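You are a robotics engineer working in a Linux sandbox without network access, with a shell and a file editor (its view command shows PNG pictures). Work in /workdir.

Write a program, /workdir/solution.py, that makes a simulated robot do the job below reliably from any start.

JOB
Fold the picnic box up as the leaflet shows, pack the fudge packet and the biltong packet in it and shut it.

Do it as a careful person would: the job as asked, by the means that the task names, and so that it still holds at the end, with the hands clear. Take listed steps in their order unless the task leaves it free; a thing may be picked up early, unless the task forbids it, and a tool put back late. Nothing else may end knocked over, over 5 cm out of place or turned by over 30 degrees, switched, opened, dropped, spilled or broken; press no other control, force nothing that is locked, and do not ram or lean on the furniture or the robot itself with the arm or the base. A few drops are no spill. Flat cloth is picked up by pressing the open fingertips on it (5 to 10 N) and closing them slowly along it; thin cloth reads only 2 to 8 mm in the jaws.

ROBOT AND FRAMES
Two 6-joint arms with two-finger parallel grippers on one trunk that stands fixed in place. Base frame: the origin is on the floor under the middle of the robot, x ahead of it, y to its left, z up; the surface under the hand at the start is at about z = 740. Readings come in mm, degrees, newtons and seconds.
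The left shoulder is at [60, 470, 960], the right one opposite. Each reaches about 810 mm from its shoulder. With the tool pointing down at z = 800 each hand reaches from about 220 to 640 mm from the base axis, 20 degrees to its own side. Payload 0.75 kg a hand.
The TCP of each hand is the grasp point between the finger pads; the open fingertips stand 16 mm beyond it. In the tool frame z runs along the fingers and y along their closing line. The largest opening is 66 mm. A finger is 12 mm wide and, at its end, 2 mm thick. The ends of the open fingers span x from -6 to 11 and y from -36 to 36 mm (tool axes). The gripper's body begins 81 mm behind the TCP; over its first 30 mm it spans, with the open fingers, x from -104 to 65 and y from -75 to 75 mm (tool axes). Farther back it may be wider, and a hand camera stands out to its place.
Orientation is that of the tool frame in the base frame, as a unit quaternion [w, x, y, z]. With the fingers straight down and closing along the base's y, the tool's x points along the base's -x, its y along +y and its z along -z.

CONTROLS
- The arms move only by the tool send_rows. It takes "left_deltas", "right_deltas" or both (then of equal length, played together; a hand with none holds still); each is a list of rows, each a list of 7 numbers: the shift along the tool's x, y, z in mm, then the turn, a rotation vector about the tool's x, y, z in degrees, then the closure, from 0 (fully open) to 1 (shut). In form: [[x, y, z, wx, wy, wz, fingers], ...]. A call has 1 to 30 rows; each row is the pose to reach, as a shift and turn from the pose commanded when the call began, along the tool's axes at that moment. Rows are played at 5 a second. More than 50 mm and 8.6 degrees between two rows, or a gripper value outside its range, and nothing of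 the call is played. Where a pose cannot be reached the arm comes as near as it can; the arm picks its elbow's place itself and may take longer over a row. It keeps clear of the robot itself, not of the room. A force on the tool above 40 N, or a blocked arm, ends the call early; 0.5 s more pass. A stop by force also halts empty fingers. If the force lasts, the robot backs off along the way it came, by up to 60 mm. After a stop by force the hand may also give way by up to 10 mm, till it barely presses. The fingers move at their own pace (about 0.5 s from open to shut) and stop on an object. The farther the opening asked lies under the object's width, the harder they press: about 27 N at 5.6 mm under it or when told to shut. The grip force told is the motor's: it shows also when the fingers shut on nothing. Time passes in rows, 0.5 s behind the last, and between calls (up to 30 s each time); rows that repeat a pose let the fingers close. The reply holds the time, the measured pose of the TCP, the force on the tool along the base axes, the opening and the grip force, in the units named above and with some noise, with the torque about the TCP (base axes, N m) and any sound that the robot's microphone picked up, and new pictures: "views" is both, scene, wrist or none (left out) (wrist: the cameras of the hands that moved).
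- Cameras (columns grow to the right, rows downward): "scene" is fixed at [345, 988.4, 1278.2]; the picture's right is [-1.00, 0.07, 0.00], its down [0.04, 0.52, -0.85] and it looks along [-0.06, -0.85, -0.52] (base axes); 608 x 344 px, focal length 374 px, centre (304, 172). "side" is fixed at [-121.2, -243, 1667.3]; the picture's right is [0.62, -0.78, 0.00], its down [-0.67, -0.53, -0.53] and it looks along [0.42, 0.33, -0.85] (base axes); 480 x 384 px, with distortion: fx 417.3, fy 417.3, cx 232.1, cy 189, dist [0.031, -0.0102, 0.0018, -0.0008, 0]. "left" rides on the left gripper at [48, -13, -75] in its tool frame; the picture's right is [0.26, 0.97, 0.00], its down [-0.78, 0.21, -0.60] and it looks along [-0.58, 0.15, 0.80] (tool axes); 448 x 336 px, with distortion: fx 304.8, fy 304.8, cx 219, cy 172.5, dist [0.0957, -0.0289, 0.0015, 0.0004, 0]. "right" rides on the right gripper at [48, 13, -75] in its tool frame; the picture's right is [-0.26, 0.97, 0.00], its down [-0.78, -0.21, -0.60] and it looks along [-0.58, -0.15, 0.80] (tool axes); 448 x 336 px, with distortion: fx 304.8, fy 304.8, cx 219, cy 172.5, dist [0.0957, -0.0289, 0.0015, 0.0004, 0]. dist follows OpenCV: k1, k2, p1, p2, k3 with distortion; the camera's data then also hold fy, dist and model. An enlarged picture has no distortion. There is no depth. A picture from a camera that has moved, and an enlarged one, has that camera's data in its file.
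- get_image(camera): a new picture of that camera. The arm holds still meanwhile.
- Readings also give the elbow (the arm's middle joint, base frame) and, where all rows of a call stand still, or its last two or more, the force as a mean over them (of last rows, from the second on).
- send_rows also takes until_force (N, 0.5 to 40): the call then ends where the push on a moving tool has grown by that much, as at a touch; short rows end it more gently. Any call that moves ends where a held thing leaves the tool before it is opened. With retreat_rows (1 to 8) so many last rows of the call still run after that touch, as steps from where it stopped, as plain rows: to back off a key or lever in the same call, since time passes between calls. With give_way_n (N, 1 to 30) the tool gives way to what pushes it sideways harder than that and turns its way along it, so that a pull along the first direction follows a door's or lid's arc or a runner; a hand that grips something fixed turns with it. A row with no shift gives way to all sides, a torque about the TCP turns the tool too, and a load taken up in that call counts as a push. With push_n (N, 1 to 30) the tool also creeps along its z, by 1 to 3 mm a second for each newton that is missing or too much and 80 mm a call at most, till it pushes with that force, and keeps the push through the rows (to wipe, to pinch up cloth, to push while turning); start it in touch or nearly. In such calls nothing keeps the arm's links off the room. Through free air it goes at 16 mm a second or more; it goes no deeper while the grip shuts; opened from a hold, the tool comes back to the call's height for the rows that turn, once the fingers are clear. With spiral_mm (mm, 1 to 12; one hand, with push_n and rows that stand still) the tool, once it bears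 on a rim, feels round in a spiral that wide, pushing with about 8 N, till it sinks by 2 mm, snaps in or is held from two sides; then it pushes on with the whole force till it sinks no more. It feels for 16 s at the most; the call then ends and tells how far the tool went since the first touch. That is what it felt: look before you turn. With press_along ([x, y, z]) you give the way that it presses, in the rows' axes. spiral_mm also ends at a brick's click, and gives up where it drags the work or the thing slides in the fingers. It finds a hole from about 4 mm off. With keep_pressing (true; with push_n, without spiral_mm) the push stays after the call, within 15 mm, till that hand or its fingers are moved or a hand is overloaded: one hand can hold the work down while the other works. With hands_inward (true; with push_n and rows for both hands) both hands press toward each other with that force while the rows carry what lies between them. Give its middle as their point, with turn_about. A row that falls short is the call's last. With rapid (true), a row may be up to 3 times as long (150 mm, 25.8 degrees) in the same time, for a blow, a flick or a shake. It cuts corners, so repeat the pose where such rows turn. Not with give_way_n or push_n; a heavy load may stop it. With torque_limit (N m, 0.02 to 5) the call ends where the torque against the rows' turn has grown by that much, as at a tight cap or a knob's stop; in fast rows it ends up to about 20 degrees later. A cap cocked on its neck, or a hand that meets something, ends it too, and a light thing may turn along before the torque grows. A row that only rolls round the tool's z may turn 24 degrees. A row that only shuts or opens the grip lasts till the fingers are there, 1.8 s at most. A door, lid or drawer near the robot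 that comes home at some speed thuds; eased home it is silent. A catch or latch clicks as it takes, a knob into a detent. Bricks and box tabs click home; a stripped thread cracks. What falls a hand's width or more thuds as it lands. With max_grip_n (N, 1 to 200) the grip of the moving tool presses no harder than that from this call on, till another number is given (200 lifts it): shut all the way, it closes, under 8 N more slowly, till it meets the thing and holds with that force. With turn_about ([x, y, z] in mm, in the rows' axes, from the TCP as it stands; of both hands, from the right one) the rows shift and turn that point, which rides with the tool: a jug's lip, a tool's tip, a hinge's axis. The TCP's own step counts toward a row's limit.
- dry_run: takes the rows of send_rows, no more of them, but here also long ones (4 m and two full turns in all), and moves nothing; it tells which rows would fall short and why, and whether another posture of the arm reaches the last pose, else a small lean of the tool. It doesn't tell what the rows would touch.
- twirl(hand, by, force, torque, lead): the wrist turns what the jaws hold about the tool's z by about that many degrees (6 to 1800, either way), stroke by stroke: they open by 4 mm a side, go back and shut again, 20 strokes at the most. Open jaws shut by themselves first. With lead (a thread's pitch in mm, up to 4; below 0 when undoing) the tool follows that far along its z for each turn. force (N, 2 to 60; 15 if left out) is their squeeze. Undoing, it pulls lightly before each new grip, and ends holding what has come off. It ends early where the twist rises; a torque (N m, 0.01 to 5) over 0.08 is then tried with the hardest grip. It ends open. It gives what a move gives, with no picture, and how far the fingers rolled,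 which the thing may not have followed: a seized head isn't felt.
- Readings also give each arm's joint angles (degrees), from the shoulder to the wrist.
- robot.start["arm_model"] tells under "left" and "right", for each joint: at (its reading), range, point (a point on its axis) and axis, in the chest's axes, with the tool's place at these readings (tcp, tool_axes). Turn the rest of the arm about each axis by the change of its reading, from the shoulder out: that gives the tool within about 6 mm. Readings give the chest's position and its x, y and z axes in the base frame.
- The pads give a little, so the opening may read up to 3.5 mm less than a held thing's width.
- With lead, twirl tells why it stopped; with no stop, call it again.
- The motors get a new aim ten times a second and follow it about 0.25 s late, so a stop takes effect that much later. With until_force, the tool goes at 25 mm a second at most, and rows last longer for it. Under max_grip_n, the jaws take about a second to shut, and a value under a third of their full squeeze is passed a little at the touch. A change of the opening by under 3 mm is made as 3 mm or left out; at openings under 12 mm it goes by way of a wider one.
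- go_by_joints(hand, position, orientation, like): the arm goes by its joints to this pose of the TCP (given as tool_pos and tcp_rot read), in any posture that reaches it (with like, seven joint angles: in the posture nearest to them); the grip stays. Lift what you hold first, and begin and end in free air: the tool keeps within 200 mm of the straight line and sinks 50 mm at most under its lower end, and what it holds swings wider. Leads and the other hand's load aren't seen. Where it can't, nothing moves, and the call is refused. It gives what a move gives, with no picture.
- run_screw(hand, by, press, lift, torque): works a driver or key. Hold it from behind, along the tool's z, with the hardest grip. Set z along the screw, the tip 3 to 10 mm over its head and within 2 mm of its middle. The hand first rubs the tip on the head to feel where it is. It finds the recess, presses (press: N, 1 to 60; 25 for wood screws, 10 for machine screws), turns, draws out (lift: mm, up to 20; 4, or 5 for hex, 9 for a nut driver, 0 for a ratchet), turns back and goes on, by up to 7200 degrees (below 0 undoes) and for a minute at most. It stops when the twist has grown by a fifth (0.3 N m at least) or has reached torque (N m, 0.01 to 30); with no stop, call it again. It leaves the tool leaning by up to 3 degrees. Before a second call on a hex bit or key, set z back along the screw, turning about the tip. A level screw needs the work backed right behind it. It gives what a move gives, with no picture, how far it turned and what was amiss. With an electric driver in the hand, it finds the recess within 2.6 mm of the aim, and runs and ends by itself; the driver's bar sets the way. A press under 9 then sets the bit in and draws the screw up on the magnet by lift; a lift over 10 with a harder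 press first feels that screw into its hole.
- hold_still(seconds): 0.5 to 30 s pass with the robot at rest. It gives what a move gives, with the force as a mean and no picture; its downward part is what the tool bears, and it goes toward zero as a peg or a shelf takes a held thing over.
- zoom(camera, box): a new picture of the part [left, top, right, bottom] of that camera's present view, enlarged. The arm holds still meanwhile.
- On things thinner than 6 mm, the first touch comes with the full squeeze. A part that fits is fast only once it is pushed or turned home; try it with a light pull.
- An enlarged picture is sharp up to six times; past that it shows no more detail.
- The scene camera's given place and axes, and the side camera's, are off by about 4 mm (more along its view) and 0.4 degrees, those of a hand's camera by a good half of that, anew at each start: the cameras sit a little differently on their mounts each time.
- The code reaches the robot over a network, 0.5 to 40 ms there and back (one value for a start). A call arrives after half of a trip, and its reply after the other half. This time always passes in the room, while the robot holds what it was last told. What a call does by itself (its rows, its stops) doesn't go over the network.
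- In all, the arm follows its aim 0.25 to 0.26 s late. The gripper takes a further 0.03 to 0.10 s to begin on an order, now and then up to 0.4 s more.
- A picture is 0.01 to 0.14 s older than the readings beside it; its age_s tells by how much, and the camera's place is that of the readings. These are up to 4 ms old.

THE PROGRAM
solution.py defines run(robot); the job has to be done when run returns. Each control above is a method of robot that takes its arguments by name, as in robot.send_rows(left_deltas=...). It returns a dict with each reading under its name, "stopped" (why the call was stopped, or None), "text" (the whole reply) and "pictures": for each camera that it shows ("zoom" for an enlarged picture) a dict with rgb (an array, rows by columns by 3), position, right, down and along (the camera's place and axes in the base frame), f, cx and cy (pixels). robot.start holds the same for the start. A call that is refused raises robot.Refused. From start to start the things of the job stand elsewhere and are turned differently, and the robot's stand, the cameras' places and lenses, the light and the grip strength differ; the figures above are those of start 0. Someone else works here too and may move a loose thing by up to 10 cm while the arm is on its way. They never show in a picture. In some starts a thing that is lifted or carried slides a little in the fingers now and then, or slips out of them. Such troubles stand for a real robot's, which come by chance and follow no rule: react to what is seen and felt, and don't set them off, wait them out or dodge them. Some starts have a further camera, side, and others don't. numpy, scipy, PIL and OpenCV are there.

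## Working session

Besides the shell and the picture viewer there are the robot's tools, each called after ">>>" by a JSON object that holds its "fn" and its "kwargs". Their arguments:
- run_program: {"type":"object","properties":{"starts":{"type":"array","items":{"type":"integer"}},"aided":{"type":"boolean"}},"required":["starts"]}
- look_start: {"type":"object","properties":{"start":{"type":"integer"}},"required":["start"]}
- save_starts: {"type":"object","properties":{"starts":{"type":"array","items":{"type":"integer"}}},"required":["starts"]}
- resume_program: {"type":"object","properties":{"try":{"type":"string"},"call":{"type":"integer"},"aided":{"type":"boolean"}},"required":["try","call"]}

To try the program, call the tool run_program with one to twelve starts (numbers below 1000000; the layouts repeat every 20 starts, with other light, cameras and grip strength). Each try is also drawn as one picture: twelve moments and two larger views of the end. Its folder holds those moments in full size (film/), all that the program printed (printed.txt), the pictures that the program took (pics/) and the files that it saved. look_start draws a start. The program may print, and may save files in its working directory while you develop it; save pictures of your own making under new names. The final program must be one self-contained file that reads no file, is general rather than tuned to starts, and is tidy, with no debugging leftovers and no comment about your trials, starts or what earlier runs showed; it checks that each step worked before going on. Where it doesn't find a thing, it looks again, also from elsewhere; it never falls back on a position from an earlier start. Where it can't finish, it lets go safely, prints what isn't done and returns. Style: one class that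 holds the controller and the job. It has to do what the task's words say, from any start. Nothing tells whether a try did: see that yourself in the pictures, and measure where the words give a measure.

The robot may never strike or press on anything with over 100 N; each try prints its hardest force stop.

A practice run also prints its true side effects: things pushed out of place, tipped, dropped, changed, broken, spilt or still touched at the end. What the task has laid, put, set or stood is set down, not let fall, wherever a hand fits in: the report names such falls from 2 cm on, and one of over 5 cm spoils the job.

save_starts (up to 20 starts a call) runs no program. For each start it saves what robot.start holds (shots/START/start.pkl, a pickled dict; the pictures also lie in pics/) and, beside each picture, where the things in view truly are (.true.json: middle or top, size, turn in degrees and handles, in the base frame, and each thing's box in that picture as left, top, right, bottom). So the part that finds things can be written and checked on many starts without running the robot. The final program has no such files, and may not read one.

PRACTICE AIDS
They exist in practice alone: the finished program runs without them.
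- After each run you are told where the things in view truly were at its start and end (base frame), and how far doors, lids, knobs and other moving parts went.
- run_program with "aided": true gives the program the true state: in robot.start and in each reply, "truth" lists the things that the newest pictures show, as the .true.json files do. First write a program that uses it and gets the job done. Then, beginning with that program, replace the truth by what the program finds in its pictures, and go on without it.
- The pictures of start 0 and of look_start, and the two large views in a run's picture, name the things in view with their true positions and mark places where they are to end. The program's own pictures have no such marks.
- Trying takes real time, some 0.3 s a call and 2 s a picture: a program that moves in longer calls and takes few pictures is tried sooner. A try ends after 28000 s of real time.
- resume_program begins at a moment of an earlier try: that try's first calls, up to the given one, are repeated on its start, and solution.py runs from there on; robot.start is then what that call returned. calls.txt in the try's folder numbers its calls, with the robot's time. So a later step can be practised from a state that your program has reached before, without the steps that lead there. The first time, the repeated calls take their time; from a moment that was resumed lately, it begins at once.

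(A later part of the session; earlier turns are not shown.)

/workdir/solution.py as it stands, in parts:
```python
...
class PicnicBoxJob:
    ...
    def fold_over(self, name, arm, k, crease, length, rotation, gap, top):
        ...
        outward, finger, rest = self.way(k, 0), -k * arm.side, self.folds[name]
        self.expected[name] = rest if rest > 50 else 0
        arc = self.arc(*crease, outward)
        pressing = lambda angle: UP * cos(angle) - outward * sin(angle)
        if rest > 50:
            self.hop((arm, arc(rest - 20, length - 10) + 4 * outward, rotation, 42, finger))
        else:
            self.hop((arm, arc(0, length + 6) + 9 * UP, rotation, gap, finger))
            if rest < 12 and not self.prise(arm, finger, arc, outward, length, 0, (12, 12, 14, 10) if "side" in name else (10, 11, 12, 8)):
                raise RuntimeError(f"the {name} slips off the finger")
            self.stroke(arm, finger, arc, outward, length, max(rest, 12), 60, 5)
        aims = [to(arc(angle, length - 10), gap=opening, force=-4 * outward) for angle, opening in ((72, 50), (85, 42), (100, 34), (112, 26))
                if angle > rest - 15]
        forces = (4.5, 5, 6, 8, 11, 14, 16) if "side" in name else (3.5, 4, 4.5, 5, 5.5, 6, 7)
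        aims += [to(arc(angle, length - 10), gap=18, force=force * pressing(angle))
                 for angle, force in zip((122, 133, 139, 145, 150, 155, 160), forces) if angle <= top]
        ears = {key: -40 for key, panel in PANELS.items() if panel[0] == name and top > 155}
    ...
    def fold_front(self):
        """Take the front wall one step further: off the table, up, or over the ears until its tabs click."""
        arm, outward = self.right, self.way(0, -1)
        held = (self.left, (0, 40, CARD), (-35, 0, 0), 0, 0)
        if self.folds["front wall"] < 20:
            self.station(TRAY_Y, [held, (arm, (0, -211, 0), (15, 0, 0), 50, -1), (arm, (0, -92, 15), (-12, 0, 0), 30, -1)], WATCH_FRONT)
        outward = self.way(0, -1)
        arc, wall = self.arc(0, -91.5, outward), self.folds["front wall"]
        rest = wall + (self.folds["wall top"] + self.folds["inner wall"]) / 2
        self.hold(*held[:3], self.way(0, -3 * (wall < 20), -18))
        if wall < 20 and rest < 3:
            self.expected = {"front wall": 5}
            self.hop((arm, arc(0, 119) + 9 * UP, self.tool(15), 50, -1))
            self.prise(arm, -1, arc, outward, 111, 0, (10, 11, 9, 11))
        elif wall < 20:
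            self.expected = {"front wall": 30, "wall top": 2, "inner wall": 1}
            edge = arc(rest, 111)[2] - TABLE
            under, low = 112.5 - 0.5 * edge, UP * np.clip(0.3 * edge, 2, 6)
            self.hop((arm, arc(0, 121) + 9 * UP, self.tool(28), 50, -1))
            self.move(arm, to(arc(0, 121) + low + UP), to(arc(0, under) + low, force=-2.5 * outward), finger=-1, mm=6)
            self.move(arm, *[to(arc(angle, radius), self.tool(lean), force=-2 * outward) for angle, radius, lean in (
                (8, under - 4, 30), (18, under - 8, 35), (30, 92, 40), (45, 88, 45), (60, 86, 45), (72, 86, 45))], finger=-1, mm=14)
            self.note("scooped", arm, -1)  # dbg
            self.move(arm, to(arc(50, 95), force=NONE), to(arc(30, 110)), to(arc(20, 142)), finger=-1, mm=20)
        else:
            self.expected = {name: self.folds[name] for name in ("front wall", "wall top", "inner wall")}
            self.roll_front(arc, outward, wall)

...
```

```bash
cd /workdir; python3 - <<'EOF'
import sys; sys.path.insert(0,'dev'); from ed import *
rep('(12, 12, 14, 10) if "side" in name else (10, 11, 12, 8)','(12, 13, 15, 17) if "side" in name else (10, 11, 13, 15)')
rep('0, (10, 11, 9, 11))','0, (10, 11, 13))')
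EOF
cat src/p4.py; dev/build final; awk '{n=length($0); if(n>120)a++; if(n>130)b++; if(n>140)c++; if(n>150)d++} END{print NR,a,b,c,d}' solution.py; python3 -m pyflakes solution.py 2>&1 | head; which black ruff yapf autopep8
```

```text
    # ---- The model of the box ----

    @staticmethod
    def rim_points(outline):
        """Points along a panel's outline: u, v, the rim's direction and its outward normal."""
        outline = np.array(outline, float)
        outward = np.sign(cv2.contourArea(outline.astype(np.float32), True))
        rows = []
        for start, end in zip(outline, np.roll(outline, -1, 0)):
            length = norm(end - start)
            way = (end - start) / length
            rows += [(*(start + way * s), *way, way[1] * outward, -way[0] * outward) for s in np.arange(3, length - 2.9, 5)]
        return np.array(rows)

    @staticmethod
    def panel_frames(box, folds):
        """For each panel the rotation and shift that take its flat u, v into the base frame."""
        frames = {"floor": (rz(box[2]), vec(box[0], box[1], TABLE + CARD / 2))}
        for name, (parent, crease, axis, _) in list(PANELS.items())[1:]:
            rotation, shift = frames[parent]
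            turned = rotation @ rot(vec(*axis, 0) * folds[name])
            frames[name] = turned, shift + (rotation - turned) @ vec(*crease, 0)
        return frames

    def panels(self, box, folds):
        return [np.array(PANELS[name][3]) @ rotation[:, :2].T + shift
                for name, (rotation, shift) in self.panel_frames(box, folds).items()]

    @staticmethod
    def packet_corners(name, pose, floor=TABLE):
        size = PACKETS[name]
        return [cuboid(size * (-0.5, -0.5, 0), size * (0.5, 0.5, 1)) @ rz(pose[2]).T + (pose[0], pose[1], floor)]

    def at(self, u, v, z, box=None):
        """A point of the box frame in the base frame."""
        x, y, yaw = self.box if box is None else box
        return vec(x, y, TABLE) + rz(yaw) @ vec(u, v, z)

    def way(self, u, v, z=0):
        return rz(self.box[2]) @ vec(u, v, z)

    def tool(self, lean=0, roll=0, turn=0, box=None):
        """Fingers down and closing along v; then turned about z, rolled toward +u and leant toward -v."""
        return rz((self.box if box is None else box)[2]) @ rx(lean) @ ry(roll) @ rz(turn) @ DOWN

    def arc(self, u, v, outward):
        """The function that gives a point of a panel's outer face from the panel's angle and the distance from its crease."""
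        crease = self.at(u, v, CARD / 2)
        return lambda angle, radius: (crease + outward * (radius * cos(angle) + CARD / 2 * sin(angle))
                                      + UP * (radius * sin(angle) - CARD / 2 * cos(angle)))

    def on_lid(self, wall, lid, along, out=0):
        """A point of the lid for these folds: along from its crease and out from its middle plane."""
        slope = wall + lid
        return self.at(0, 91.7 + 53 * cos(wall) + along * cos(slope) + out * sin(slope),
                       CARD / 2 + 53 * sin(wall) + along * sin(slope) - out * cos(slope))

    # ---- Pictures ----

    def camera_pose(self, arm, q, fix=None):
        fix = arm.fix if fix is None else fix
        point, rotation = self.true_pose(arm, q, fix)
        return point + rotation @ (arm.mount[0] + fix[9:12]), rotation @ arm.mount[1] @ rot(fix[12:15])

    def view_of(self, arm, picture):
        """Sort a hand camera's pixels by their colour, which is taken relative to that of the table."""
        sharp, smooth = (cv2.GaussianBlur(picture["rgb"].astype(np.float32), (0, 0), blur) + 4 for blur in (0.8, 1.6))
        rgb = np.where(smooth.max(2, keepdims=True) < 60, smooth, sharp)
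        warm, blue, light = np.log(rgb[..., 0] / rgb[..., 1]), np.log(rgb[..., 2] / rgb[..., 1]), rgb.max(2)
        greenish = (warm < -0.01) & (2 * warm + blue < -0.28) & (blue < -0.03) & (blue > -0.55) & (light > 70) & (light < 245)
        if greenish.mean() > 0.04 or arm.green is None:
            arm.green = np.median(warm[greenish]), np.median(blue[greenish])
        warm, blue, lit = warm - arm.green[0], blue - arm.green[1], light > 48
        hue, glaring = warm + 0.5 * blue, rgb[..., 0] > 250
        colours = {
            "table": np.where(light > 70, (warm < 0.09) & (blue < 0.13) & (blue > -0.2) & ~glaring,
                              (light > 18) & (hue < 0.06) & (blue < 0.02) & (blue > -0.5)),
            "card": np.where(glaring, (warm > 0.06) & (warm < 0.66) & (blue < -0.03) & (blue > -0.22),
                             (light > 28) & (warm > 0.24) & (hue > 0.14) & (hue < np.where(lit, 0.45, 0.36)) & (blue > -0.62)
                             & (warm < 0.66) & (blue < np.where(light > 90, -0.03, -0.12))),
            "white": (light > 150) & (warm > 0.07) & (warm < 0.34) & (blue > 0.06),
            "ground": lit & (warm > 0.6) & (blue < -0.45) & (blue < -0.6 * warm),
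            "fudge": np.where(light > 160, (warm > 0) & (warm < 0.5) & (blue < -0.1 - 0.7 * warm),
                              (light > 80) & (warm > 0.08) & (blue < -0.3) & (blue < 0.1 - 2.2 * warm)),
            "biltong": lit & (warm > 0.62) & (blue > -0.22 * warm) | (light > 170) & (warm > 0.38) & (blue > 0),
        }
        free = np.ones(light.shape, np.uint8)
        for finger in (1, -1):
            pixels = self.project(picture, (FINGER * (1, finger, 1) - arm.mount[0]) @ arm.mount[1])
            cv2.fillConvexPoly(free, cv2.convexHull(np.stack(pixels, 1).astype(np.int32)), 0)
        colours = {name: cv2.morphologyEx(mask * free, cv2.MORPH_OPEN, np.ones((3, 3))).astype(np.float32) for name, mask in colours.items()}
        q = self.read_joints(arm)
        view = SimpleNamespace(arm=arm, q=q, lens=picture, colours=colours, tint=(sharp[..., 0] - sharp[..., 1]) / (sharp.sum(2) + 40))
        view.eye, view.axes = self.camera_pose(arm, q)
        return view

    @staticmethod
    def project(lens, rays):
        """The columns and rows of directions given in a camera's axes."""
        x, y = (rays[..., i] / np.maximum(rays[..., 2], 1e-3) for i in (0, 1))
        k1, k2, p1, p2, k3 = lens.get("dist", (0, 0, 0, 0, 0))
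        r2 = np.minimum(x * x + y * y, 1.5)
        scale = 1 + r2 * (k1 + r2 * (k2 + r2 * k3))
        column = lens["cx"] - 0.5 + lens["f"] * (x * scale + 2 * p1 * x * y + p2 * (r2 + 2 * x * x))
        row = lens["cy"] - 0.5 + lens.get("fy", lens["f"]) * (y * scale + p1 * (r2 + 2 * y * y) + 2 * p2 * x * y)
        return [np.clip(a, -9999, 9999).astype(np.float32) for a in (column, row)]

    def sample(self, view, image, places):
        """What an image of this view shows at places (x, y) of the table; 0 outside the picture and behind the shelf."""
        rays = (np.concatenate([places, np.full_like(places[..., :1], TABLE)], -1) - view.eye) @ view.axes
        hidden = self.shadow(view.eye, vec((SHELF_FRONT + 3, 0, SHELF_BOTTOM), (SHELF_FRONT + 3, 0, SHELF_TOP)))[:, 0].max()
        return cv2.remap(image, *self.project(view.lens, rays), cv2.INTER_LINEAR) * (places[..., 0] > hidden)

    def on_table(self, places):
        return (self.edge_x + 6 < places[..., 0]) & (places[..., 0] < self.leaflet_x) & (places[..., 1] > self.end_y + 6)

    @staticmethod
    def shadow(eye, points):
        """The places of the table that these points hide from an eye."""
        return eye[:2] + (points[:, :2] - eye[:2]) * ((eye[2] - TABLE) / np.maximum(eye[2] - points[:, 2], 20))[:, None]

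    @staticmethod
    def grid(corner, shape, cell):
        return np.stack(np.meshgrid(np.arange(shape[1]), np.arange(shape[0])), -1) * float(cell) + corner

    @staticmethod
    def paint(outlines, corner, shape, cell):
        mask = np.zeros(shape, np.uint8)
        for outline in outlines:
            cv2.fillConvexPoly(mask, cv2.convexHull(np.round((outline - corner) / cell * 16).astype(np.int32)), 1, shift=4)
        return mask

    @staticmethod
    def evidence(view, thing):
        """For each pixel: +1 where it speaks for this thing, below 0 where it speaks against it."""
        colours = view.colours
        if thing == "card":
            return colours["card"] - colours["table"] - 0.5 * (colours["ground"] + colours["white"])
        own = cv2.morphologyEx(colours[thing], cv2.MORPH_CLOSE, np.ones((9, 9)))
        return own - (1 - own) * (colours["table"] + colours["ground"] + 0.5 * colours["card"])

    def match(self, views, thing, solids, guess, reach, turns, cell):
        """The pose (x, y, yaw) near a guess at which a shape covers most of its colour, and that area."""
        steps = int(reach / cell)
        shapes = [[[self.shadow(view.eye, solid) for solid in solids(guess + (0, 0, turn))] for turn in turns] for view in views]
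        extent = np.vstack([outline for by_view in shapes for shape in by_view for outline in shape])
        corner = extent.min(0) - cell
        size = tuple(((extent.max(0) - corner) / cell + 2).astype(int)[::-1])
        places = self.grid(corner - steps * cell, np.add(size, 2 * steps), cell)
        scores = 0
        for view, by_view in zip(views, shapes):
            seen = self.sample(view, self.evidence(view, thing), places)
            scores = scores + np.array([cv2.matchTemplate(seen, self.paint(shape, corner, size, cell).astype(np.float32), cv2.TM_CCORR)
                                        for shape in by_view]) * cell ** 2
        offsets = np.arange(-steps, steps + 1) * cell
        scores -= np.hypot(offsets, offsets[:, None]) + np.abs(turns)[:, None, None] * 0.5
        weights = np.exp((scores - scores.max()) / (12 * cell)) * (scores > scores.max() - 36 * cell)
        turn, row, column = np.unravel_index(scores.argmax(), scores.shape)
        near = np.ix_(*(np.arange(max(i - 3, 0), min(i + 4, n)) for i, n in zip((turn, row, column), scores.shape)))
        weights = weights[near] / weights[near].sum()
        return guess + [(weights * a).sum() for a in (offsets[near[2]], offsets[near[1]], np.asarray(turns)[near[0]])], scores.max()

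    def edges(self, view, box, folds, reach):
        """Where the picture shows card against table near the outline that the model throws on the table."""
        frames = self.panel_frames(box, folds)
        corner = box[:2] - 600
        covered = self.paint([self.shadow(view.eye, panel) for panel in self.panels(box, folds)], corner, (1200, 1200), 1)
        found = []
        for name, (rotation, shift) in frames.items():
            rim = self.rims[name]
            eye = rotation.T @ (view.eye - shift)
            rim_hidden = ((eye[:2] - rim[:, :2]) * rim[:, 4:6]).sum(1) < 0
            local = np.c_[rim[:, :2], rim_hidden * np.sign(eye[2]) * CARD / 2]
            points = local @ rotation.T + shift
            places = self.shadow(view.eye, points)
            along, out = (self.shadow(view.eye, points + rim[:, i:i + 2] @ rotation[:, :2].T) - places for i in (2, 4))
            normals = along[:, ::-1] * (1, -1) / np.linalg.norm(along, axis=1)[:, None]
            normals *= np.sign((normals * out).sum(1))[:, None]
            free = [covered[tuple(np.clip(places + normals * d - corner + 0.5, 0, 1199).astype(int).T[::-1])] == 0 for d in (3, 7)]
            keep = free[0] & free[1]
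            found.append(np.c_[np.full(keep.sum(), len(found)), local[keep], places[keep], normals[keep]])
        found = np.vstack(found)
        places, normals = found[:, 4:6], found[:, 6:8]
        rays = np.c_[places, np.full(len(places), TABLE)] - view.eye
        distance = np.linalg.norm(rays, axis=1)
        pixel = distance / view.lens["f"] / np.sqrt(1 - ((rays[:, :2] * normals).sum(1) / distance) ** 2)
        offsets = np.arange(-reach - 5, reach + 5.1, 0.5)
        lines = places[:, None] + (offsets * pixel[:, None])[..., None] * normals[:, None]
        tint, card, table = (self.sample(view, image, lines) for image in (view.tint, view.colours["card"], view.colours["table"]))
        step = (tint[:, 7:-13] - tint[:, 13:-7]) * (np.maximum(card[:, :-20], card[:, 4:-16]) > 0.5) * (np.maximum(table[:, 20:], table[:, 16:-4]) > 0.5)
        best = (step * np.exp(-(offsets[10:-10] / reach / 1.5) ** 2)).argmax(1)
        rows = np.arange(len(best))
        good = step[rows, best] > 0.02
        hits = lines[rows, best + 10]
        return SimpleNamespace(panel=found[good, 0].astype(int), local=found[good, 1:4], normals=normals[good], pixel=pixel[good],
                               rays=(np.c_[hits, np.full(len(hits), TABLE)] - view.eye)[good] @ view.axes)

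    def fit(self, views, box, folds, spread, reaches):
        """Fit the cameras' pose, the box's pose and the folds to the edges in these views.

        spread holds how unsure the first of these 6 + 3 + 14 numbers are; the others stay.
        """
        def state(x):
            moved = [SimpleNamespace(**{**vars(view), "eye": view.eye + x[:3], "axes": rot(x[3:6]) @ view.axes}) for view in views]
            x = np.r_[x, np.zeros(9 + len(folds) - len(x))]
            return moved, box + x[6:9], {name: angle + change for (name, angle), change in zip(folds.items(), x[9:])}

        def misses(x):
            moved, pose, angles = state(x)
            rotations, shifts = (np.array(a) for a in zip(*self.panel_frames(pose, angles).values()))
            return np.concatenate([
                ((self.shadow(view.eye, np.einsum("nij,nj->ni", rotations[edge.panel], edge.local) + shifts[edge.panel])
                  - self.shadow(view.eye, view.eye + edge.rays @ view.axes.T)) * edge.normals).sum(1) / edge.pixel
                for view, edge in zip(moved, seen)])

        x, prior = np.zeros(len(spread)), np.diag(1 / np.square(spread))
        for reach in reaches:
            moved, pose, angles = state(x)
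            seen = [self.edges(view, pose, angles, reach) for view in moved]
            miss = misses(x)
            if len(miss) < 15:
                return None
            slopes = np.stack([(misses(x + step) - miss) / 0.01 for step in np.eye(len(x)) * 0.01], 1)
            change = np.zeros(len(x))
            for width in np.maximum(0.7, reach / vec(3, 4, 6, 8, 10, 12)):
                left = miss + slopes @ change
                weights = 0.3 / width ** 2 / (1 + (left / width / 2) ** 2) ** 2
                information = slopes.T @ (slopes * weights[:, None])
                change -= np.linalg.solve(information + prior, slopes.T @ (weights * left) + prior @ (x + change))
            x += change
        moved, pose, angles = state(x)
        return SimpleNamespace(views=moved, box=pose, folds=angles, information=information, agreeing=int((np.abs(left) < 1.5).sum()),
                               unsure=np.sqrt(np.diag(np.linalg.inv(information + prior))),
                               wrong=np.mean([sum(self.mismatch(view, pose, angles)) for view in moved]))

    def mismatch(self, view, box, folds, slack=2):
        """The areas in which a view shows table for the model's card, and card on the table beside it."""
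        corner, shape = box[:2] - (330, 330), (250, 220)
        places = self.grid(corner, shape, 3)
        model = self.paint([self.shadow(view.eye, panel) for panel in self.panels(box, folds)], corner, shape, 3)
        kernel = np.ones((2 * slack + 1,) * 2, np.uint8)
        beside = (cv2.dilate(model, np.ones((21, 21))) - cv2.dilate(model, kernel)) * self.on_table(places)
        return [9.0 * cv2.erode((self.sample(view, view.colours[colour], places) > 0.9) * mask, np.ones((2, 2))).sum()
                for colour, mask in (("table", cv2.erode(model, kernel)), ("card", beside))]

    # ---- Calibration on the flat blank ----

    def sight_blank(self, view, box):
        """Where a camera truly is relative to the flat blank, and how well each direction of that is known."""
        rough, area = self.match([view], "card", lambda pose: self.panels(pose, self.folds), box, 70, np.arange(-9, 10, 3), 4)
        fit = area > 3000 and self.fit([view], rough, self.folds, vec(15, 15, 15, 4, 4, 4), (24, 16, 10, 6, 4, 3))
        if not fit or fit.agreeing < 30 or fit.wrong > 1500:
            return None
        spread = np.linalg.inv(fit.information + np.eye(6) * 1e-6) + np.diag(vec(0.3, 0.3, 0.3, 0.06, 0.06, 0.06) ** 2)
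        return SimpleNamespace(view=view, eye=fit.views[0].eye, axes=fit.views[0].axes, box=fit.box,
                               weight=np.linalg.cholesky(np.linalg.inv(spread)).T)

    def adjust(self):
        """Find both arms' errors, and the blank's pose in each survey, that explain all sightings best."""
        def misses(x):
            rows = [(x[:30] - np.tile(CALIBRATION_MEAN, 2)) / np.tile(CALIBRATION_SPREAD, 2)]
            for survey, box in zip(self.surveys, x[30:].reshape(-1, 3)):
                for sight in survey.sights:
                    arm = sight.view.arm
                    eye, axes = self.camera_pose(arm, sight.view.q, x[:15] if arm is self.left else x[15:30])
                    back = rz(sight.box[2] - box[2])
                    eye = self.at(0, 0, 0, sight.box) + back @ (eye - self.at(0, 0, 0, box))
                    rows.append(sight.weight @ np.r_[eye - sight.eye, unrot(back @ axes @ sight.axes.T)])
            return np.concatenate(rows)

        start = np.concatenate([arm.fix for arm in self.arms] + [survey.box for survey in self.surveys])
        x = least_squares(misses, start, method="lm", max_nfev=8 * len(start)).x
        self.left.fix, self.right.fix = x[:15], x[15:30]
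        errors = iter(np.linalg.norm(misses(x)[30:].reshape(-1, 6), axis=1))
        for survey, box in zip(self.surveys, x[30:].reshape(-1, 3)):
            survey.box = box
            for sight in survey.sights:
                sight.error = next(errors)

1504 lines
1504 128 73 34 12
python3.13: No module named pyflakeswhich: no black in (/usr/local/sbin:/usr/local/bin:/usr/sbin:/usr/bin:/sbin:/bin)
which: no ruff in (/usr/local/sbin:/usr/local/bin:/usr/sbin:/usr/bin:/sbin:/bin)
which: no yapf in (/usr/local/sbin:/usr/local/bin:/usr/sbin:/usr/bin:/sbin:/bin)
which: no autopep8 in (/usr/local/sbin:/usr/local/bin:/usr/sbin:/usr/bin:/sbin:/bin)
```

```bash
cd /workdir && wc -l solution.py src/*.py && cat dev/build && awk 'length>120{print FILENAME": "FNR": "length}' src/p*.py | wc -l
```

```text
  1504 solution.py
   161 src/p1.py
    98 src/p2.py
   167 src/p3.py
   279 src/p4.py
   176 src/p5.py
   446 src/p6.py
   218 src/p7.py
  3049 total
#!/usr/bin/env python3
# build final | dev [NAME=VALUE ...] [resume RUN INDEX]
import sys,re,pickle,glob,py_compile
def source(dev):
    s=''.join(open(f).read().rstrip('\n')+'\n\n' for f in sorted(glob.glob('/workdir/src/p?.py'))).rstrip('\n')+'\n'
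    if dev: return s+open('/workdir/dev/devjob.py').read()
    return ''.join(l for l in s.splitlines(True) if not l.rstrip().endswith('# dbg'))
if __name__=='__main__':
    a=sys.argv[2:]; s=source(sys.argv[1]=='dev')
    if 'resume' in a:
        i=a.index('resume'); e=next(e for e in pickle.load(open(f'/workdir/runs/{a[i+1]}/log.pkl','rb')) if e['kind']=='state' and e['index']==int(a[i+2])); s+=f'RESUME={e["state"]!r}\n'; print('resume at call',e['n'],e['step']); del a[i:i+3]
    s+=''.join(x+'\n' for x in a)
    open('/workdir/solution.py','w').write(s); py_compile.compile('/workdir/solution.py',doraise=True); print(len(s.splitlines()),'lines')
130
```

```bash
cd /workdir && cat src/p1.py src/p2.py src/p3.py
```

```text
"""Fold the picnic box as its leaflet shows, pack the two packets in it and shut it.

Lengths are in mm, angles in degrees, forces in N. The box frame has its origin on the table under
the middle of the floor panel, u across the box (away from the robot), v toward the lid and z up.
"""
import math
import re
from functools import partial
from itertools import islice, product
from types import SimpleNamespace

import cv2
import numpy as np
from scipy.optimize import least_squares
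from scipy.spatial.transform import Rotation


def vec(*values):
    return np.array(values, float)


def sin(angle):
    return math.sin(math.radians(angle))


def cos(angle):
    return math.cos(math.radians(angle))


def atan2(y, x):
    return math.degrees(math.atan2(y, x))


def norm(v):
    return float(np.linalg.norm(v))


def rot(turn):
    """The matrix of a rotation vector."""
    return cv2.Rodrigues(np.radians(np.asarray(turn, float)))[0]


def unrot(matrix):
    """The rotation vector of a matrix."""
    axis = vec(matrix[2, 1] - matrix[1, 2], matrix[0, 2] - matrix[2, 0], matrix[1, 0] - matrix[0, 1]) / 2
    return axis * atan2(norm(axis), (np.trace(matrix) - 1) / 2) / max(norm(axis), 1e-12)


def rx(angle):
    return rot((angle, 0, 0))


def ry(angle):
    return rot((0, angle, 0))


def rz(angle):
    return rot((0, 0, angle))


def to(point=None, rotation=None, gap=None, force=None):
    """A waypoint of a fingertip, with the force that it is to exert. What is left out stays as it was."""
    return point, rotation, gap, force


def mirrored(outline, across=1, along=1):
    return [(u * across, v * along) for u, v in outline]


def cuboid(low, high, count=2):
    """Points along the edges of a cuboid."""
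    grid = np.stack(np.meshgrid(*[np.linspace(0, 1, count)] * 3), -1).reshape(-1, 3)
    return vec(*low) + grid[(grid % 1 == 0).sum(1) >= 2] * (vec(*high) - vec(*low))


TABLE = 740.0
NONE, UP = vec(0, 0, 0), vec(0, 0, 1)
DOWN = np.diag([-1.0, 1.0, -1.0])

# The arms: six joints, soft and with friction.
JOINT_RANGE = vec((-175, 175), (-104, 70), (2, 178), (-175, 175), (-105, 126), (-175, 175))
UPPER_ARM, FOREARM, HAND = vec(60, 0, 300), 300.0, 200.0
STIFFNESS = np.radians(vec(60, 265, 227, 60, 45, 10.4))  # N m per degree
FRICTION = vec(0.24, 0, 0.44, 0.13, 0.13, 0.3)  # degrees by which a joint trails its command
LOAD_FRICTION = vec(0, 1.3, 0, 0, 0, 0)  # more of that for each metre of the hand's lever
SAG = vec(0, 2.2, 1.7, 2.6, 1.35, 0)  # degrees by which a joint hangs for each metre of that lever
WIDEST = 66.0
HAND_SHAPE = np.vstack([
    cuboid((-22, -75, -111), (27, 75, -81), 9),
    cuboid((-104, -24, -152), (-25, 24, -104), 5),
    cuboid((-32, -35, -230), (32, 35, -120), 5),
    *[np.linspace((tip, 35 * side, 16), (root, 61 * side, -75), 8)
      for side in (1, -1) for tip, root in ((-2.5, -20), (7.5, 25))]])
FINGER = vec(*[(x, y, z) for z, xs, ys in ((17, (-4, 9), (32, 37)), (-40, (-20, 25), (32, 55))) for x in xs for y in ys])
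HAND_CAMERA = cuboid((39, 3, -97), (62, 23, -68), 3)
SHELF_FRONT, SHELF_BOTTOM, SHELF_TOP = 158.0, 790.0, 833.0
KEEP_OUT = 19.0  # the robot's own margin round its shelf
LEAFLET_LEAN, LEAFLET_HEIGHT = 0.364, 270.0
# Spread of what is calibrated: joint zeros, shoulder place, camera place, camera turn.
CALIBRATION_MEAN = vec(0, 0, 0, 0, 0, 0, 2, 0, 1, 0, 0, 0, 0, 0, 0)
CALIBRATION_SPREAD = vec(1, 1, 1, 3, 3, 3, 4, 4, 4, 2.5, 2.5, 2.5, 0.25, 0.25, 0.25)

# The blank. Each panel: its parent, a point on its crease, the crease's axis and its outline.
CARD = 2.8
SIDE = [(86.5, -88.3), (139.7, -88.3), (139.7, 88.3), (86.5, 88.3)]
EAR = [(89.5, 88.2), (137.7, 88.2), (137.7, 128), (127.7, 147.5), (89.5, 147.5)]
WING = [(82.2, 151), (90, 152.5), (99.5, 158.5), (109, 169), (118, 183), (126.7, 200), (126.7, 293), (82.2, 310.5)]
INNER = [(30, -202.5), (32.5, -205.3), (63.5, -205.3), (66, -202.5), (81.5, -202.5), (83.7, -151.3)]
PANELS = {
    "floor": (None, None, None, [(-86.5, -91.5), (86.5, -91.5), (86.5, 91.7), (-86.5, 91.7)]),
    "far side": ("floor", (86.5, 0), (0, -1), SIDE),
    "near side": ("floor", (-86.5, 0), (0, 1), mirrored(SIDE, -1)),
    "far back ear": ("far side", (0, 88.2), (1, 0), EAR),
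    "near back ear": ("near side", (0, 88.2), (1, 0), mirrored(EAR, -1)),
    "far front ear": ("far side", (0, -88.2), (-1, 0), mirrored(EAR, 1, -1)),
    "near front ear": ("near side", (0, -88.2), (-1, 0), mirrored(EAR, -1, -1)),
    "front wall": ("floor", (0, -91.5), (-1, 0), [(-88, -144.5), (88, -144.5), (88, -91.5), (-88, -91.5)]),
    "wall top": ("front wall", (0, -144.5), (-1, 0), [(-84, -151.3), (84, -151.3), (84, -144.5), (-84, -144.5)]),
    "inner wall": ("wall top", (0, -151.3), (-1, 0), INNER + mirrored(INNER, -1)[::-1]),
    "back wall": ("floor", (0, 91.7), (1, 0), [(-86.5, 91.7), (86.5, 91.7), (86.5, 144.7), (-86.5, 144.7)]),
    "lid": ("back wall", (0, 144.7), (1, 0), [(-82.2, 144.7), (82.2, 144.7), (82.2, 318.1), (-82.2, 318.1)]),
    "far wing": ("lid", (82.2, 0), (0, -1), WING),
    "near wing": ("lid", (-82.2, 0), (0, 1), mirrored(WING, -1)),
    "flap": ("lid", (0, 318.1), (1, 0), [(-77.5, 318.1), (77.5, 318.1), (65.7, 361.5), (-65.7, 361.5)]),
}
SPRINGY = "far side", "near side", "inner wall"  # the walls that can lean inward
LOCKED = {"far side": 90, "near side": 90, "far front ear": 90, "near front ear": 90, "front wall": 90, "wall top": 81, "inner wall": 99}
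FAR_NEAR = {1: "far", -1: "near"}
PACKETS = {"biltong": vec(120, 50, 22), "fudge": vec(110, 45, 22)}
PACKET_PLACES = {"biltong": 32, "fudge": -34}  # u of each packet in the box
PACKET_GRIP = 5.5
ROLLS = {1: (6, 4), -1: (6, 4, 2.5)}  # tilts of the jaws that keep one fingertip above the card while the other is on the table

# The packets wait beyond PARKING_Y. That sets the box's lowest y while the tray is folded, while the wings are,
# and while it is packed.
TRAY_Y, WING_Y, PACKING_Y, PARKING_Y, HIGHEST_Y = 42.0, -82.0, -45.0, -190.0, 140.0
# The v of the left and of the right hand while they look at a part of the box.
WATCH_TRAY, WATCH_FRONT, WATCH_LID, WATCH_BOX, WATCH_SHUT = (170, -170), (170, -240), (400, 0), (300, -170), (120, -170)
# The places that they look from in turn: how far aside, how much farther apart, how high and how much leaning.
STANCES = [(70, 0, 300, 42), (0, 0, 200, 50), (-70, -20, 290, 40), (0, 40, 320, 42), (50, -20, 240, 50)]


class PicnicBoxJob:
    """The controller of both arms, the reading of the hand cameras and the job itself."""

    def __init__(self, robot):
        self.robot = robot
        self.reading = robot.start
        self.left, self.right = self.arms = [self.new_arm("left", 1), self.new_arm("right", -1)]
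        self.rims = {name: self.rim_points(panel[3]) for name, panel in PANELS.items()}
        self.surveys = []
        self.leaflet_x, self.edge_x, self.end_y = math.inf, -math.inf, -math.inf  # the free part of the table
        self.box = None  # x, y and yaw of the box frame
        self.folds = {name: 0.0 for name in PANELS if name != "floor"}
        self.expected = {}  # the folds that were worked on since the last look
        self.watched = None  # from where the box was last seen, as long as no hand has moved since
        self.alarm = vec(0, 0)  # the last place from which the box seemed to have been moved
        self.packets = {}  # x, y and yaw of each
        self.landing = None  # while a packet is carried: the fingertips' height at which it stands on the table
        self.creased, self.clicked = set(), False

    # ---- Kinematics ----

    def new_arm(self, name, side):
        picture = self.robot.start["pictures"][name]
        arm = SimpleNamespace(name=name, side=side, shoulder=vec(60, 470 * side, 960), fix=CALIBRATION_MEAN.copy(),
                              gap=WIDEST, trim=np.zeros(6), green=None)
        point, rotation = self.read_pose(arm)
        left, _, right = np.linalg.svd(np.stack([picture["right"], picture["down"], picture["along"]], 1))
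        arm.mount = rotation.T @ (picture["position"] - point), rotation.T @ left @ right
        self.resync(arm)
        return arm

    def read_pose(self, arm):
        w, x, y, z = self.reading[arm.name + "_tcp_rot"]
        return vec(*self.reading[arm.name + "_tool_pos"]), Rotation.from_quat([x, y, z, w]).as_matrix()

    def read_joints(self, arm):
        return self.inverse(arm, *self.read_pose(arm))

    @staticmethod
    def links(arm, q):
        """The tool's pose for these joint angles, with each joint's axis and a point on it."""
        base = rz(q[0])
        elbow = arm.shoulder + base @ ry(q[1]) @ UPPER_ARM
        fore = base @ ry(q[1] + q[2])
        wrist = elbow + fore[:, 2] * FOREARM
        twist = fore @ rz(q[3])
        tool = twist @ ry(q[4]) @ rz(q[5])
        axes = [UP, base[:, 1], base[:, 1], fore[:, 2], twist[:, 1], tool[:, 2]]
        return wrist + tool[:, 2] * HAND, tool, axes, [arm.shoulder, arm.shoulder, elbow, wrist, wrist, wrist]

    @staticmethod
    def inverse(arm, point, rotation):
        x, y, z = point - rotation[:, 2] * HAND - arm.shoulder
        upper, offset = norm(UPPER_ARM), atan2(UPPER_ARM[0], UPPER_ARM[2])
        bend = (x * x + y * y + z * z - upper ** 2 - FOREARM ** 2) / (2 * upper * FOREARM)
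        if abs(bend) > 1:
            raise RuntimeError(f"the {arm.name} arm does not reach that far")
        bend = math.degrees(math.acos(bend))
        rise = atan2(math.hypot(x, y), z) - atan2(FOREARM * sin(bend), upper + FOREARM * cos(bend))
        wrist = (rz(atan2(y, x)) @ ry(rise + bend)).T @ rotation
        return vec(atan2(y, x), rise - offset, bend + offset, atan2(wrist[1, 2], wrist[0, 2]),
                   atan2(math.hypot(wrist[0, 2], wrist[1, 2]), wrist[2, 2]), atan2(wrist[2, 1], -wrist[2, 0]))

    def true_pose(self, arm, q, fix=None):
        """Where the tool truly is when the motors read these angles."""
        fix = arm.fix if fix is None else fix
        point, rotation = self.links(arm, q + fix[:6])[:2]
        return point + fix[6:9], rotation

    def joints_for(self, arm, point, rotation):
        q = self.inverse(arm, point - arm.fix[6:9], rotation) - arm.fix[:6]
        if (q < JOINT_RANGE[:, 0] + 2).any() or (q > JOINT_RANGE[:, 1] - 2).any():
            raise RuntimeError(f"a joint of the {arm.name} arm would be at its end")
        return q

    @staticmethod
    def tip(finger=0, gap=0.0):
        """The tip of a finger (+1 or -1 along the tool's y) or, with 0, the point between both tips."""
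        return vec(2.5, finger * gap / 2, 16)

    def tip_pose(self, arm, finger=0, q=None):
        """The place of a fingertip and the tool's rotation: as aimed at, or at the given joint angles."""
        point, rotation = self.true_pose(arm, arm.q if q is None else q)
        return point + rotation @ self.tip(finger, arm.gap), rotation

    def torques(self, arm, q, force, place=NONE):
        """The joint torques of a force at a place of the tool."""
        point, rotation, axes, pivots = self.links(arm, q + arm.fix[:6])
        return (np.cross(point + rotation @ place - np.array(pivots), force) * axes).sum(1) / 1000

    def tip_error(self, arm, finger=0):
        return self.tip_pose(arm, finger, self.read_joints(arm))[0] - self.tip_pose(arm, finger)[0]

    def hand_points(self, arm, q, true=True):
        point, rotation = self.true_pose(arm, q) if true else self.links(arm, q)[:2]
        return point + np.vstack([HAND_SHAPE, HAND_CAMERA * (1, -arm.side, 1)]) @ rotation.T

    @staticmethod
    def from_shelf(points):
        ahead, beyond = points[:, 0] - SHELF_FRONT, np.maximum(points[:, 2] - SHELF_TOP, SHELF_BOTTOM - points[:, 2])
        return np.where((ahead > 0) & (beyond > 0), np.hypot(ahead, beyond), np.maximum(ahead, beyond)).min()

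    def room(self, arm, q):
        """How many mm this posture has to spare toward the robot's shelf and the leaflets."""
        points = self.hand_points(arm, q)
        height = points[:, 2] - TABLE
        leaflet = np.maximum(self.leaflet_x + LEAFLET_LEAN * height - points[:, 0], height - LEAFLET_HEIGHT).min()
        return min(self.from_shelf(self.hand_points(arm, q, False)) - KEEP_OUT, self.from_shelf(points) - 6, leaflet - 6)

    def room_at(self, arm, point, rotation, finger=0, gap=0.0):
        """The same for a pose of a fingertip, with the arm's reach counted in."""
        try:
            q = self.joints_for(arm, point - rotation @ self.tip(finger, gap), rotation)
        except RuntimeError:
            return -100.0
        return min(self.room(arm, q), q[2] - 30, 67 - q[1], q[4] - 12)

    # ---- Moving the arms ----

    def call(self, control, **arguments):
        try:
            self.reading = getattr(self.robot, control)(**arguments)
        except self.robot.Refused as refusal:
            raise RuntimeError(str(refusal)) from None
        self.clicked |= "click" in str(self.reading.get("heard", ""))
        return self.reading

    def relax(self, arm):
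        """Take the measured pose as the aim."""
        arm.q, arm.force, arm.load, arm.trail = self.read_joints(arm), NONE, np.zeros(6), np.zeros(6)

    def resync(self, arm):
        """Take it as the command too, as the robot does at a stop."""
        self.relax(arm)
        arm.command, arm.zeroed = self.read_pose(arm), False

    def rezero(self, arm):
        """Command the present aim as an absolute pose, so that the rows start from a known one again."""
        arm.trim = np.zeros(6)
        arm.command = point, rotation = self.links(arm, self.leading(arm))[:2]
        x, y, z, w = Rotation.from_matrix(rotation).as_quat().tolist()
        self.call("go_by_joints", hand=arm.name, position=point.tolist(), orientation=[w, x, y, z],
                  like=list(self.reading[arm.name + "_joint angles"]))
        arm.zeroed = True

    def row(self, arm, point, rotation, gap, force=NONE, finger=0):
        """One step of a path: joint angles, opening, force, and how far that force bends the joints."""
        q = self.joints_for(arm, point - rotation @ self.tip(finger, gap), rotation)
        return q, gap, force, self.torques(arm, q, force, self.tip(finger, gap)) / STIFFNESS

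    def line(self, arm, aims, finger=0, mm=25, newtons=5):
        """The rows that take a fingertip straight from waypoint to waypoint."""
        last, rows = (*self.tip_pose(arm, finger), arm.gap, arm.force), []
        for aim in aims:
            aim = [old if new is None else new for old, new in zip(last, aim)]
            shift, turn, widening, push = aim[0] - last[0], unrot(last[1].T @ aim[1]), aim[2] - last[2], aim[3] - last[3]
            count = math.ceil(max(1e-6, norm(shift) / mm, norm(turn) / 6.5, abs(widening) / 22, norm(push) / newtons))
            rows += [self.row(arm, last[0] + shift * s, last[1] @ rot(turn * s), last[2] + widening * s, last[3] + push * s, finger)
                     for s in np.arange(1, count + 1) / count]
            last = aim
        return rows

    def swing(self, arm, start, end, gap):
        """The rows that take the joints evenly from one posture to another."""
        poses = [self.links(arm, start + (end - start) * s)[:2] for s in np.linspace(0, 1, 9)]
        count = math.ceil(8 * max(max(1e-6, norm(b[0] - a[0]) / 40, norm(unrot(a[1].T @ b[1])) / 7.5) for a, b in zip(poses, poses[1:])))
        return [(start + (end - start) * s, gap, NONE, np.zeros(6)) for s in np.arange(1, count + 1) / count]

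    def still(self, arm, count=1, gap=None):
        return [(arm.q, arm.gap if gap is None else gap, arm.force, arm.load)] * count

    def leading(self, arm):
        """The angles to command so that the soft, sticky joints come to their aim."""
        lever = self.torques(arm, arm.q, -UP)
        return arm.q + arm.load - SAG * lever + arm.trail * (FRICTION + LOAD_FRICTION * np.abs(lever)) + arm.trim

    def command_for(self, arm, row):
        """Make this row the aim. Returns the pose to command, kept off the robot's shelf."""
        q, arm.gap, arm.force, load = row
        arm.trail = np.clip(arm.trail + (q + load - arm.q - arm.load) / 0.12, -1, 1)
        arm.q, arm.load = q, load
        q = self.leading(arm)
        (point, rotation), hand = self.links(arm, q)[:2], self.hand_points(arm, q, False)
        ahead = next((x for x in np.arange(0, 6, 0.5) if self.from_shelf(hand + (x, 0, 0)) > KEEP_OUT), 6)
        self.tight(arm, ahead)  # dbg
        return point + (ahead, 0, 0), rotation

    def play(self, *moves, **options):
        """Play (arm, rows) pairs together. A stop raises, unless it is only that the fingers lost touch with the card."""
        self.watched = None
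        while any(rows for _, rows in moves):
            done, deltas, ends = 0, {arm.name + "_deltas": [] for arm, _ in moves}, []
            starts = last = [arm.command for arm, _ in moves]
            while len(ends) <= 26 and any(rows[done:] for _, rows in moves):
                poses = [self.command_for(arm, (rows[done:] or self.still(arm))[0]) for arm, rows in moves]
                steps = [(b[0] - a[0], unrot(a[1].T @ b[1])) for a, b in zip(last, poses)]
                count = math.ceil(max(max(1e-6, norm(shift) / 48, norm(turn) / 8.4) for shift, turn in steps))
                for (arm, _), start, (point, rotation), (shift, turn) in zip(moves, starts, last, steps):
                    deltas[arm.name + "_deltas"] += [
                        [*(start[1].T @ (point + shift * s - start[0])).tolist(), *unrot(start[1].T @ rotation @ rot(turn * s)).tolist(),
                         float(np.clip(1 - arm.gap / WIDEST, 0, 1))] for s in np.arange(1, count + 1) / count]
                ends += [done] * count
                done, last = done + 1, poses
            final = not any(rows[done:] for _, rows in moves)
            reply = self.call("send_rows", **deltas, **{key: value for key, value in options.items() if final or key != "views"})
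            for (arm, _), pose in zip(moves, last):
                arm.command = pose
            if reply["stopped"] and "left the tool" in reply["stopped"] and not self.landing:
                for arm in self.arms:
                    arm.command, arm.zeroed = self.read_pose(arm), False
                done = ends[int(re.search(r"row (\d+)", reply["stopped"])[1]) - 1]
                moves = [(arm, next((rows[done:] for mover, rows in moves if mover is arm), None) or self.still(arm)) for arm in self.arms]
                continue
            if reply["stopped"]:
                for arm in self.arms:
                    self.resync(arm)
                raise RuntimeError(reply["stopped"])
            short = next((f"{key}: {value}" for key, value in reply.items() if "out of reach" in key), None)
            if short:
                for (arm, _), (point, rotation) in zip(moves, starts):
                    delta = deltas[arm.name + "_deltas"][int(re.search(r"row (\d+)", short)[1]) - 1]
                    arm.command, arm.zeroed = (point + rotation @ delta[:3], rotation @ rot(delta[3:6])), False
                    self.relax(arm)
                raise RuntimeError(short)
            moves = [(arm, rows[done:]) for arm, rows in moves]

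    def move(self, arm, *aims, finger=0, mm=25, newtons=5, **options):
        self.play((arm, self.line(arm, aims, finger, mm, newtons)), **options)

    def settle(self, *arms):
        """Trim the commands until the free hands have come to their aims."""
        for _ in range(3):
            off = [arm for arm in arms if norm(self.tip_error(arm)) > 1.2]
            if not off:
                return
            for arm in off:
                lag = arm.q - self.read_joints(arm)
                lag *= np.abs(lag) > 0.08
                arm.trail = np.where(lag != 0, np.sign(lag), arm.trail)
                arm.trim = np.clip(arm.trim + 0.8 * lag, -2, 2)
            self.play(*[(arm, self.still(arm)) for arm in off])

    def free_height(self):
        """A height for the fingertips that clears the box."""
        top = TABLE if self.box is None else np.vstack(self.panels(self.box, self.folds))[:, 2].max()
        return max(top + 35, TABLE + 90)

    def rise(self, *arms):
        """Take the load off these hands and lift them straight up until they are clear."""
        moves, height = [], self.free_height()
        for arm in arms:
            point = min((self.tip_pose(arm, finger)[0] for finger in (1, -1)), key=lambda tip: tip[2])
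            aims = [to(force=NONE)] * bool(arm.force.any())
            aims += [to(self.tip_pose(arm)[0] + UP * (height - point[2]))] * bool(point[2] < height - 8)
            moves.append((arm, self.line(arm, aims, newtons=10)))
        self.play(*moves)
        for arm in arms:
            if not arm.zeroed:
                self.rezero(arm)

    def fly(self, *goals, **options):
        """Bring free hands, each given with a fingertip's pose, an opening and that finger, above the box to there."""
        self.rise(*[goal[0] for goal in goals])
        moves, height = [], self.free_height()
        for arm, point, rotation, gap, finger in goals:
            end = self.row(arm, vec(*point[:2], max(point[2], height)), rotation, gap, NONE, finger)[0]
            routes = [self.swing(arm, arm.q, end, gap)]
            for lift in (50, 100):
                middle, turned = self.true_pose(arm, (arm.q + end) / 2)
                if min(self.room(arm, row[0]) for row in routes[-1]) < 0:
                    via = self.joints_for(arm, middle + UP * lift, turned)
                    routes.append(self.swing(arm, arm.q, via, gap) + self.swing(arm, via, end, gap))
            moves.append((arm, routes[-1] + routes[-1][-1:]))
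        self.play(*moves, **options)

    def hop(self, *goals):
        """The same, and then straight down to the pose. The first approach after a look checks that the box has stayed."""
        options = {"views": "wrist"} if self.watched else {}
        self.fly(*goals, **options)
        self.check_box()
        self.play(*[(arm, self.line(arm, [to(point)], finger, 20)) for arm, point, _, _, finger in goals], **options)
        self.check_box()
        self.settle(*[goal[0] for goal in goals])
```

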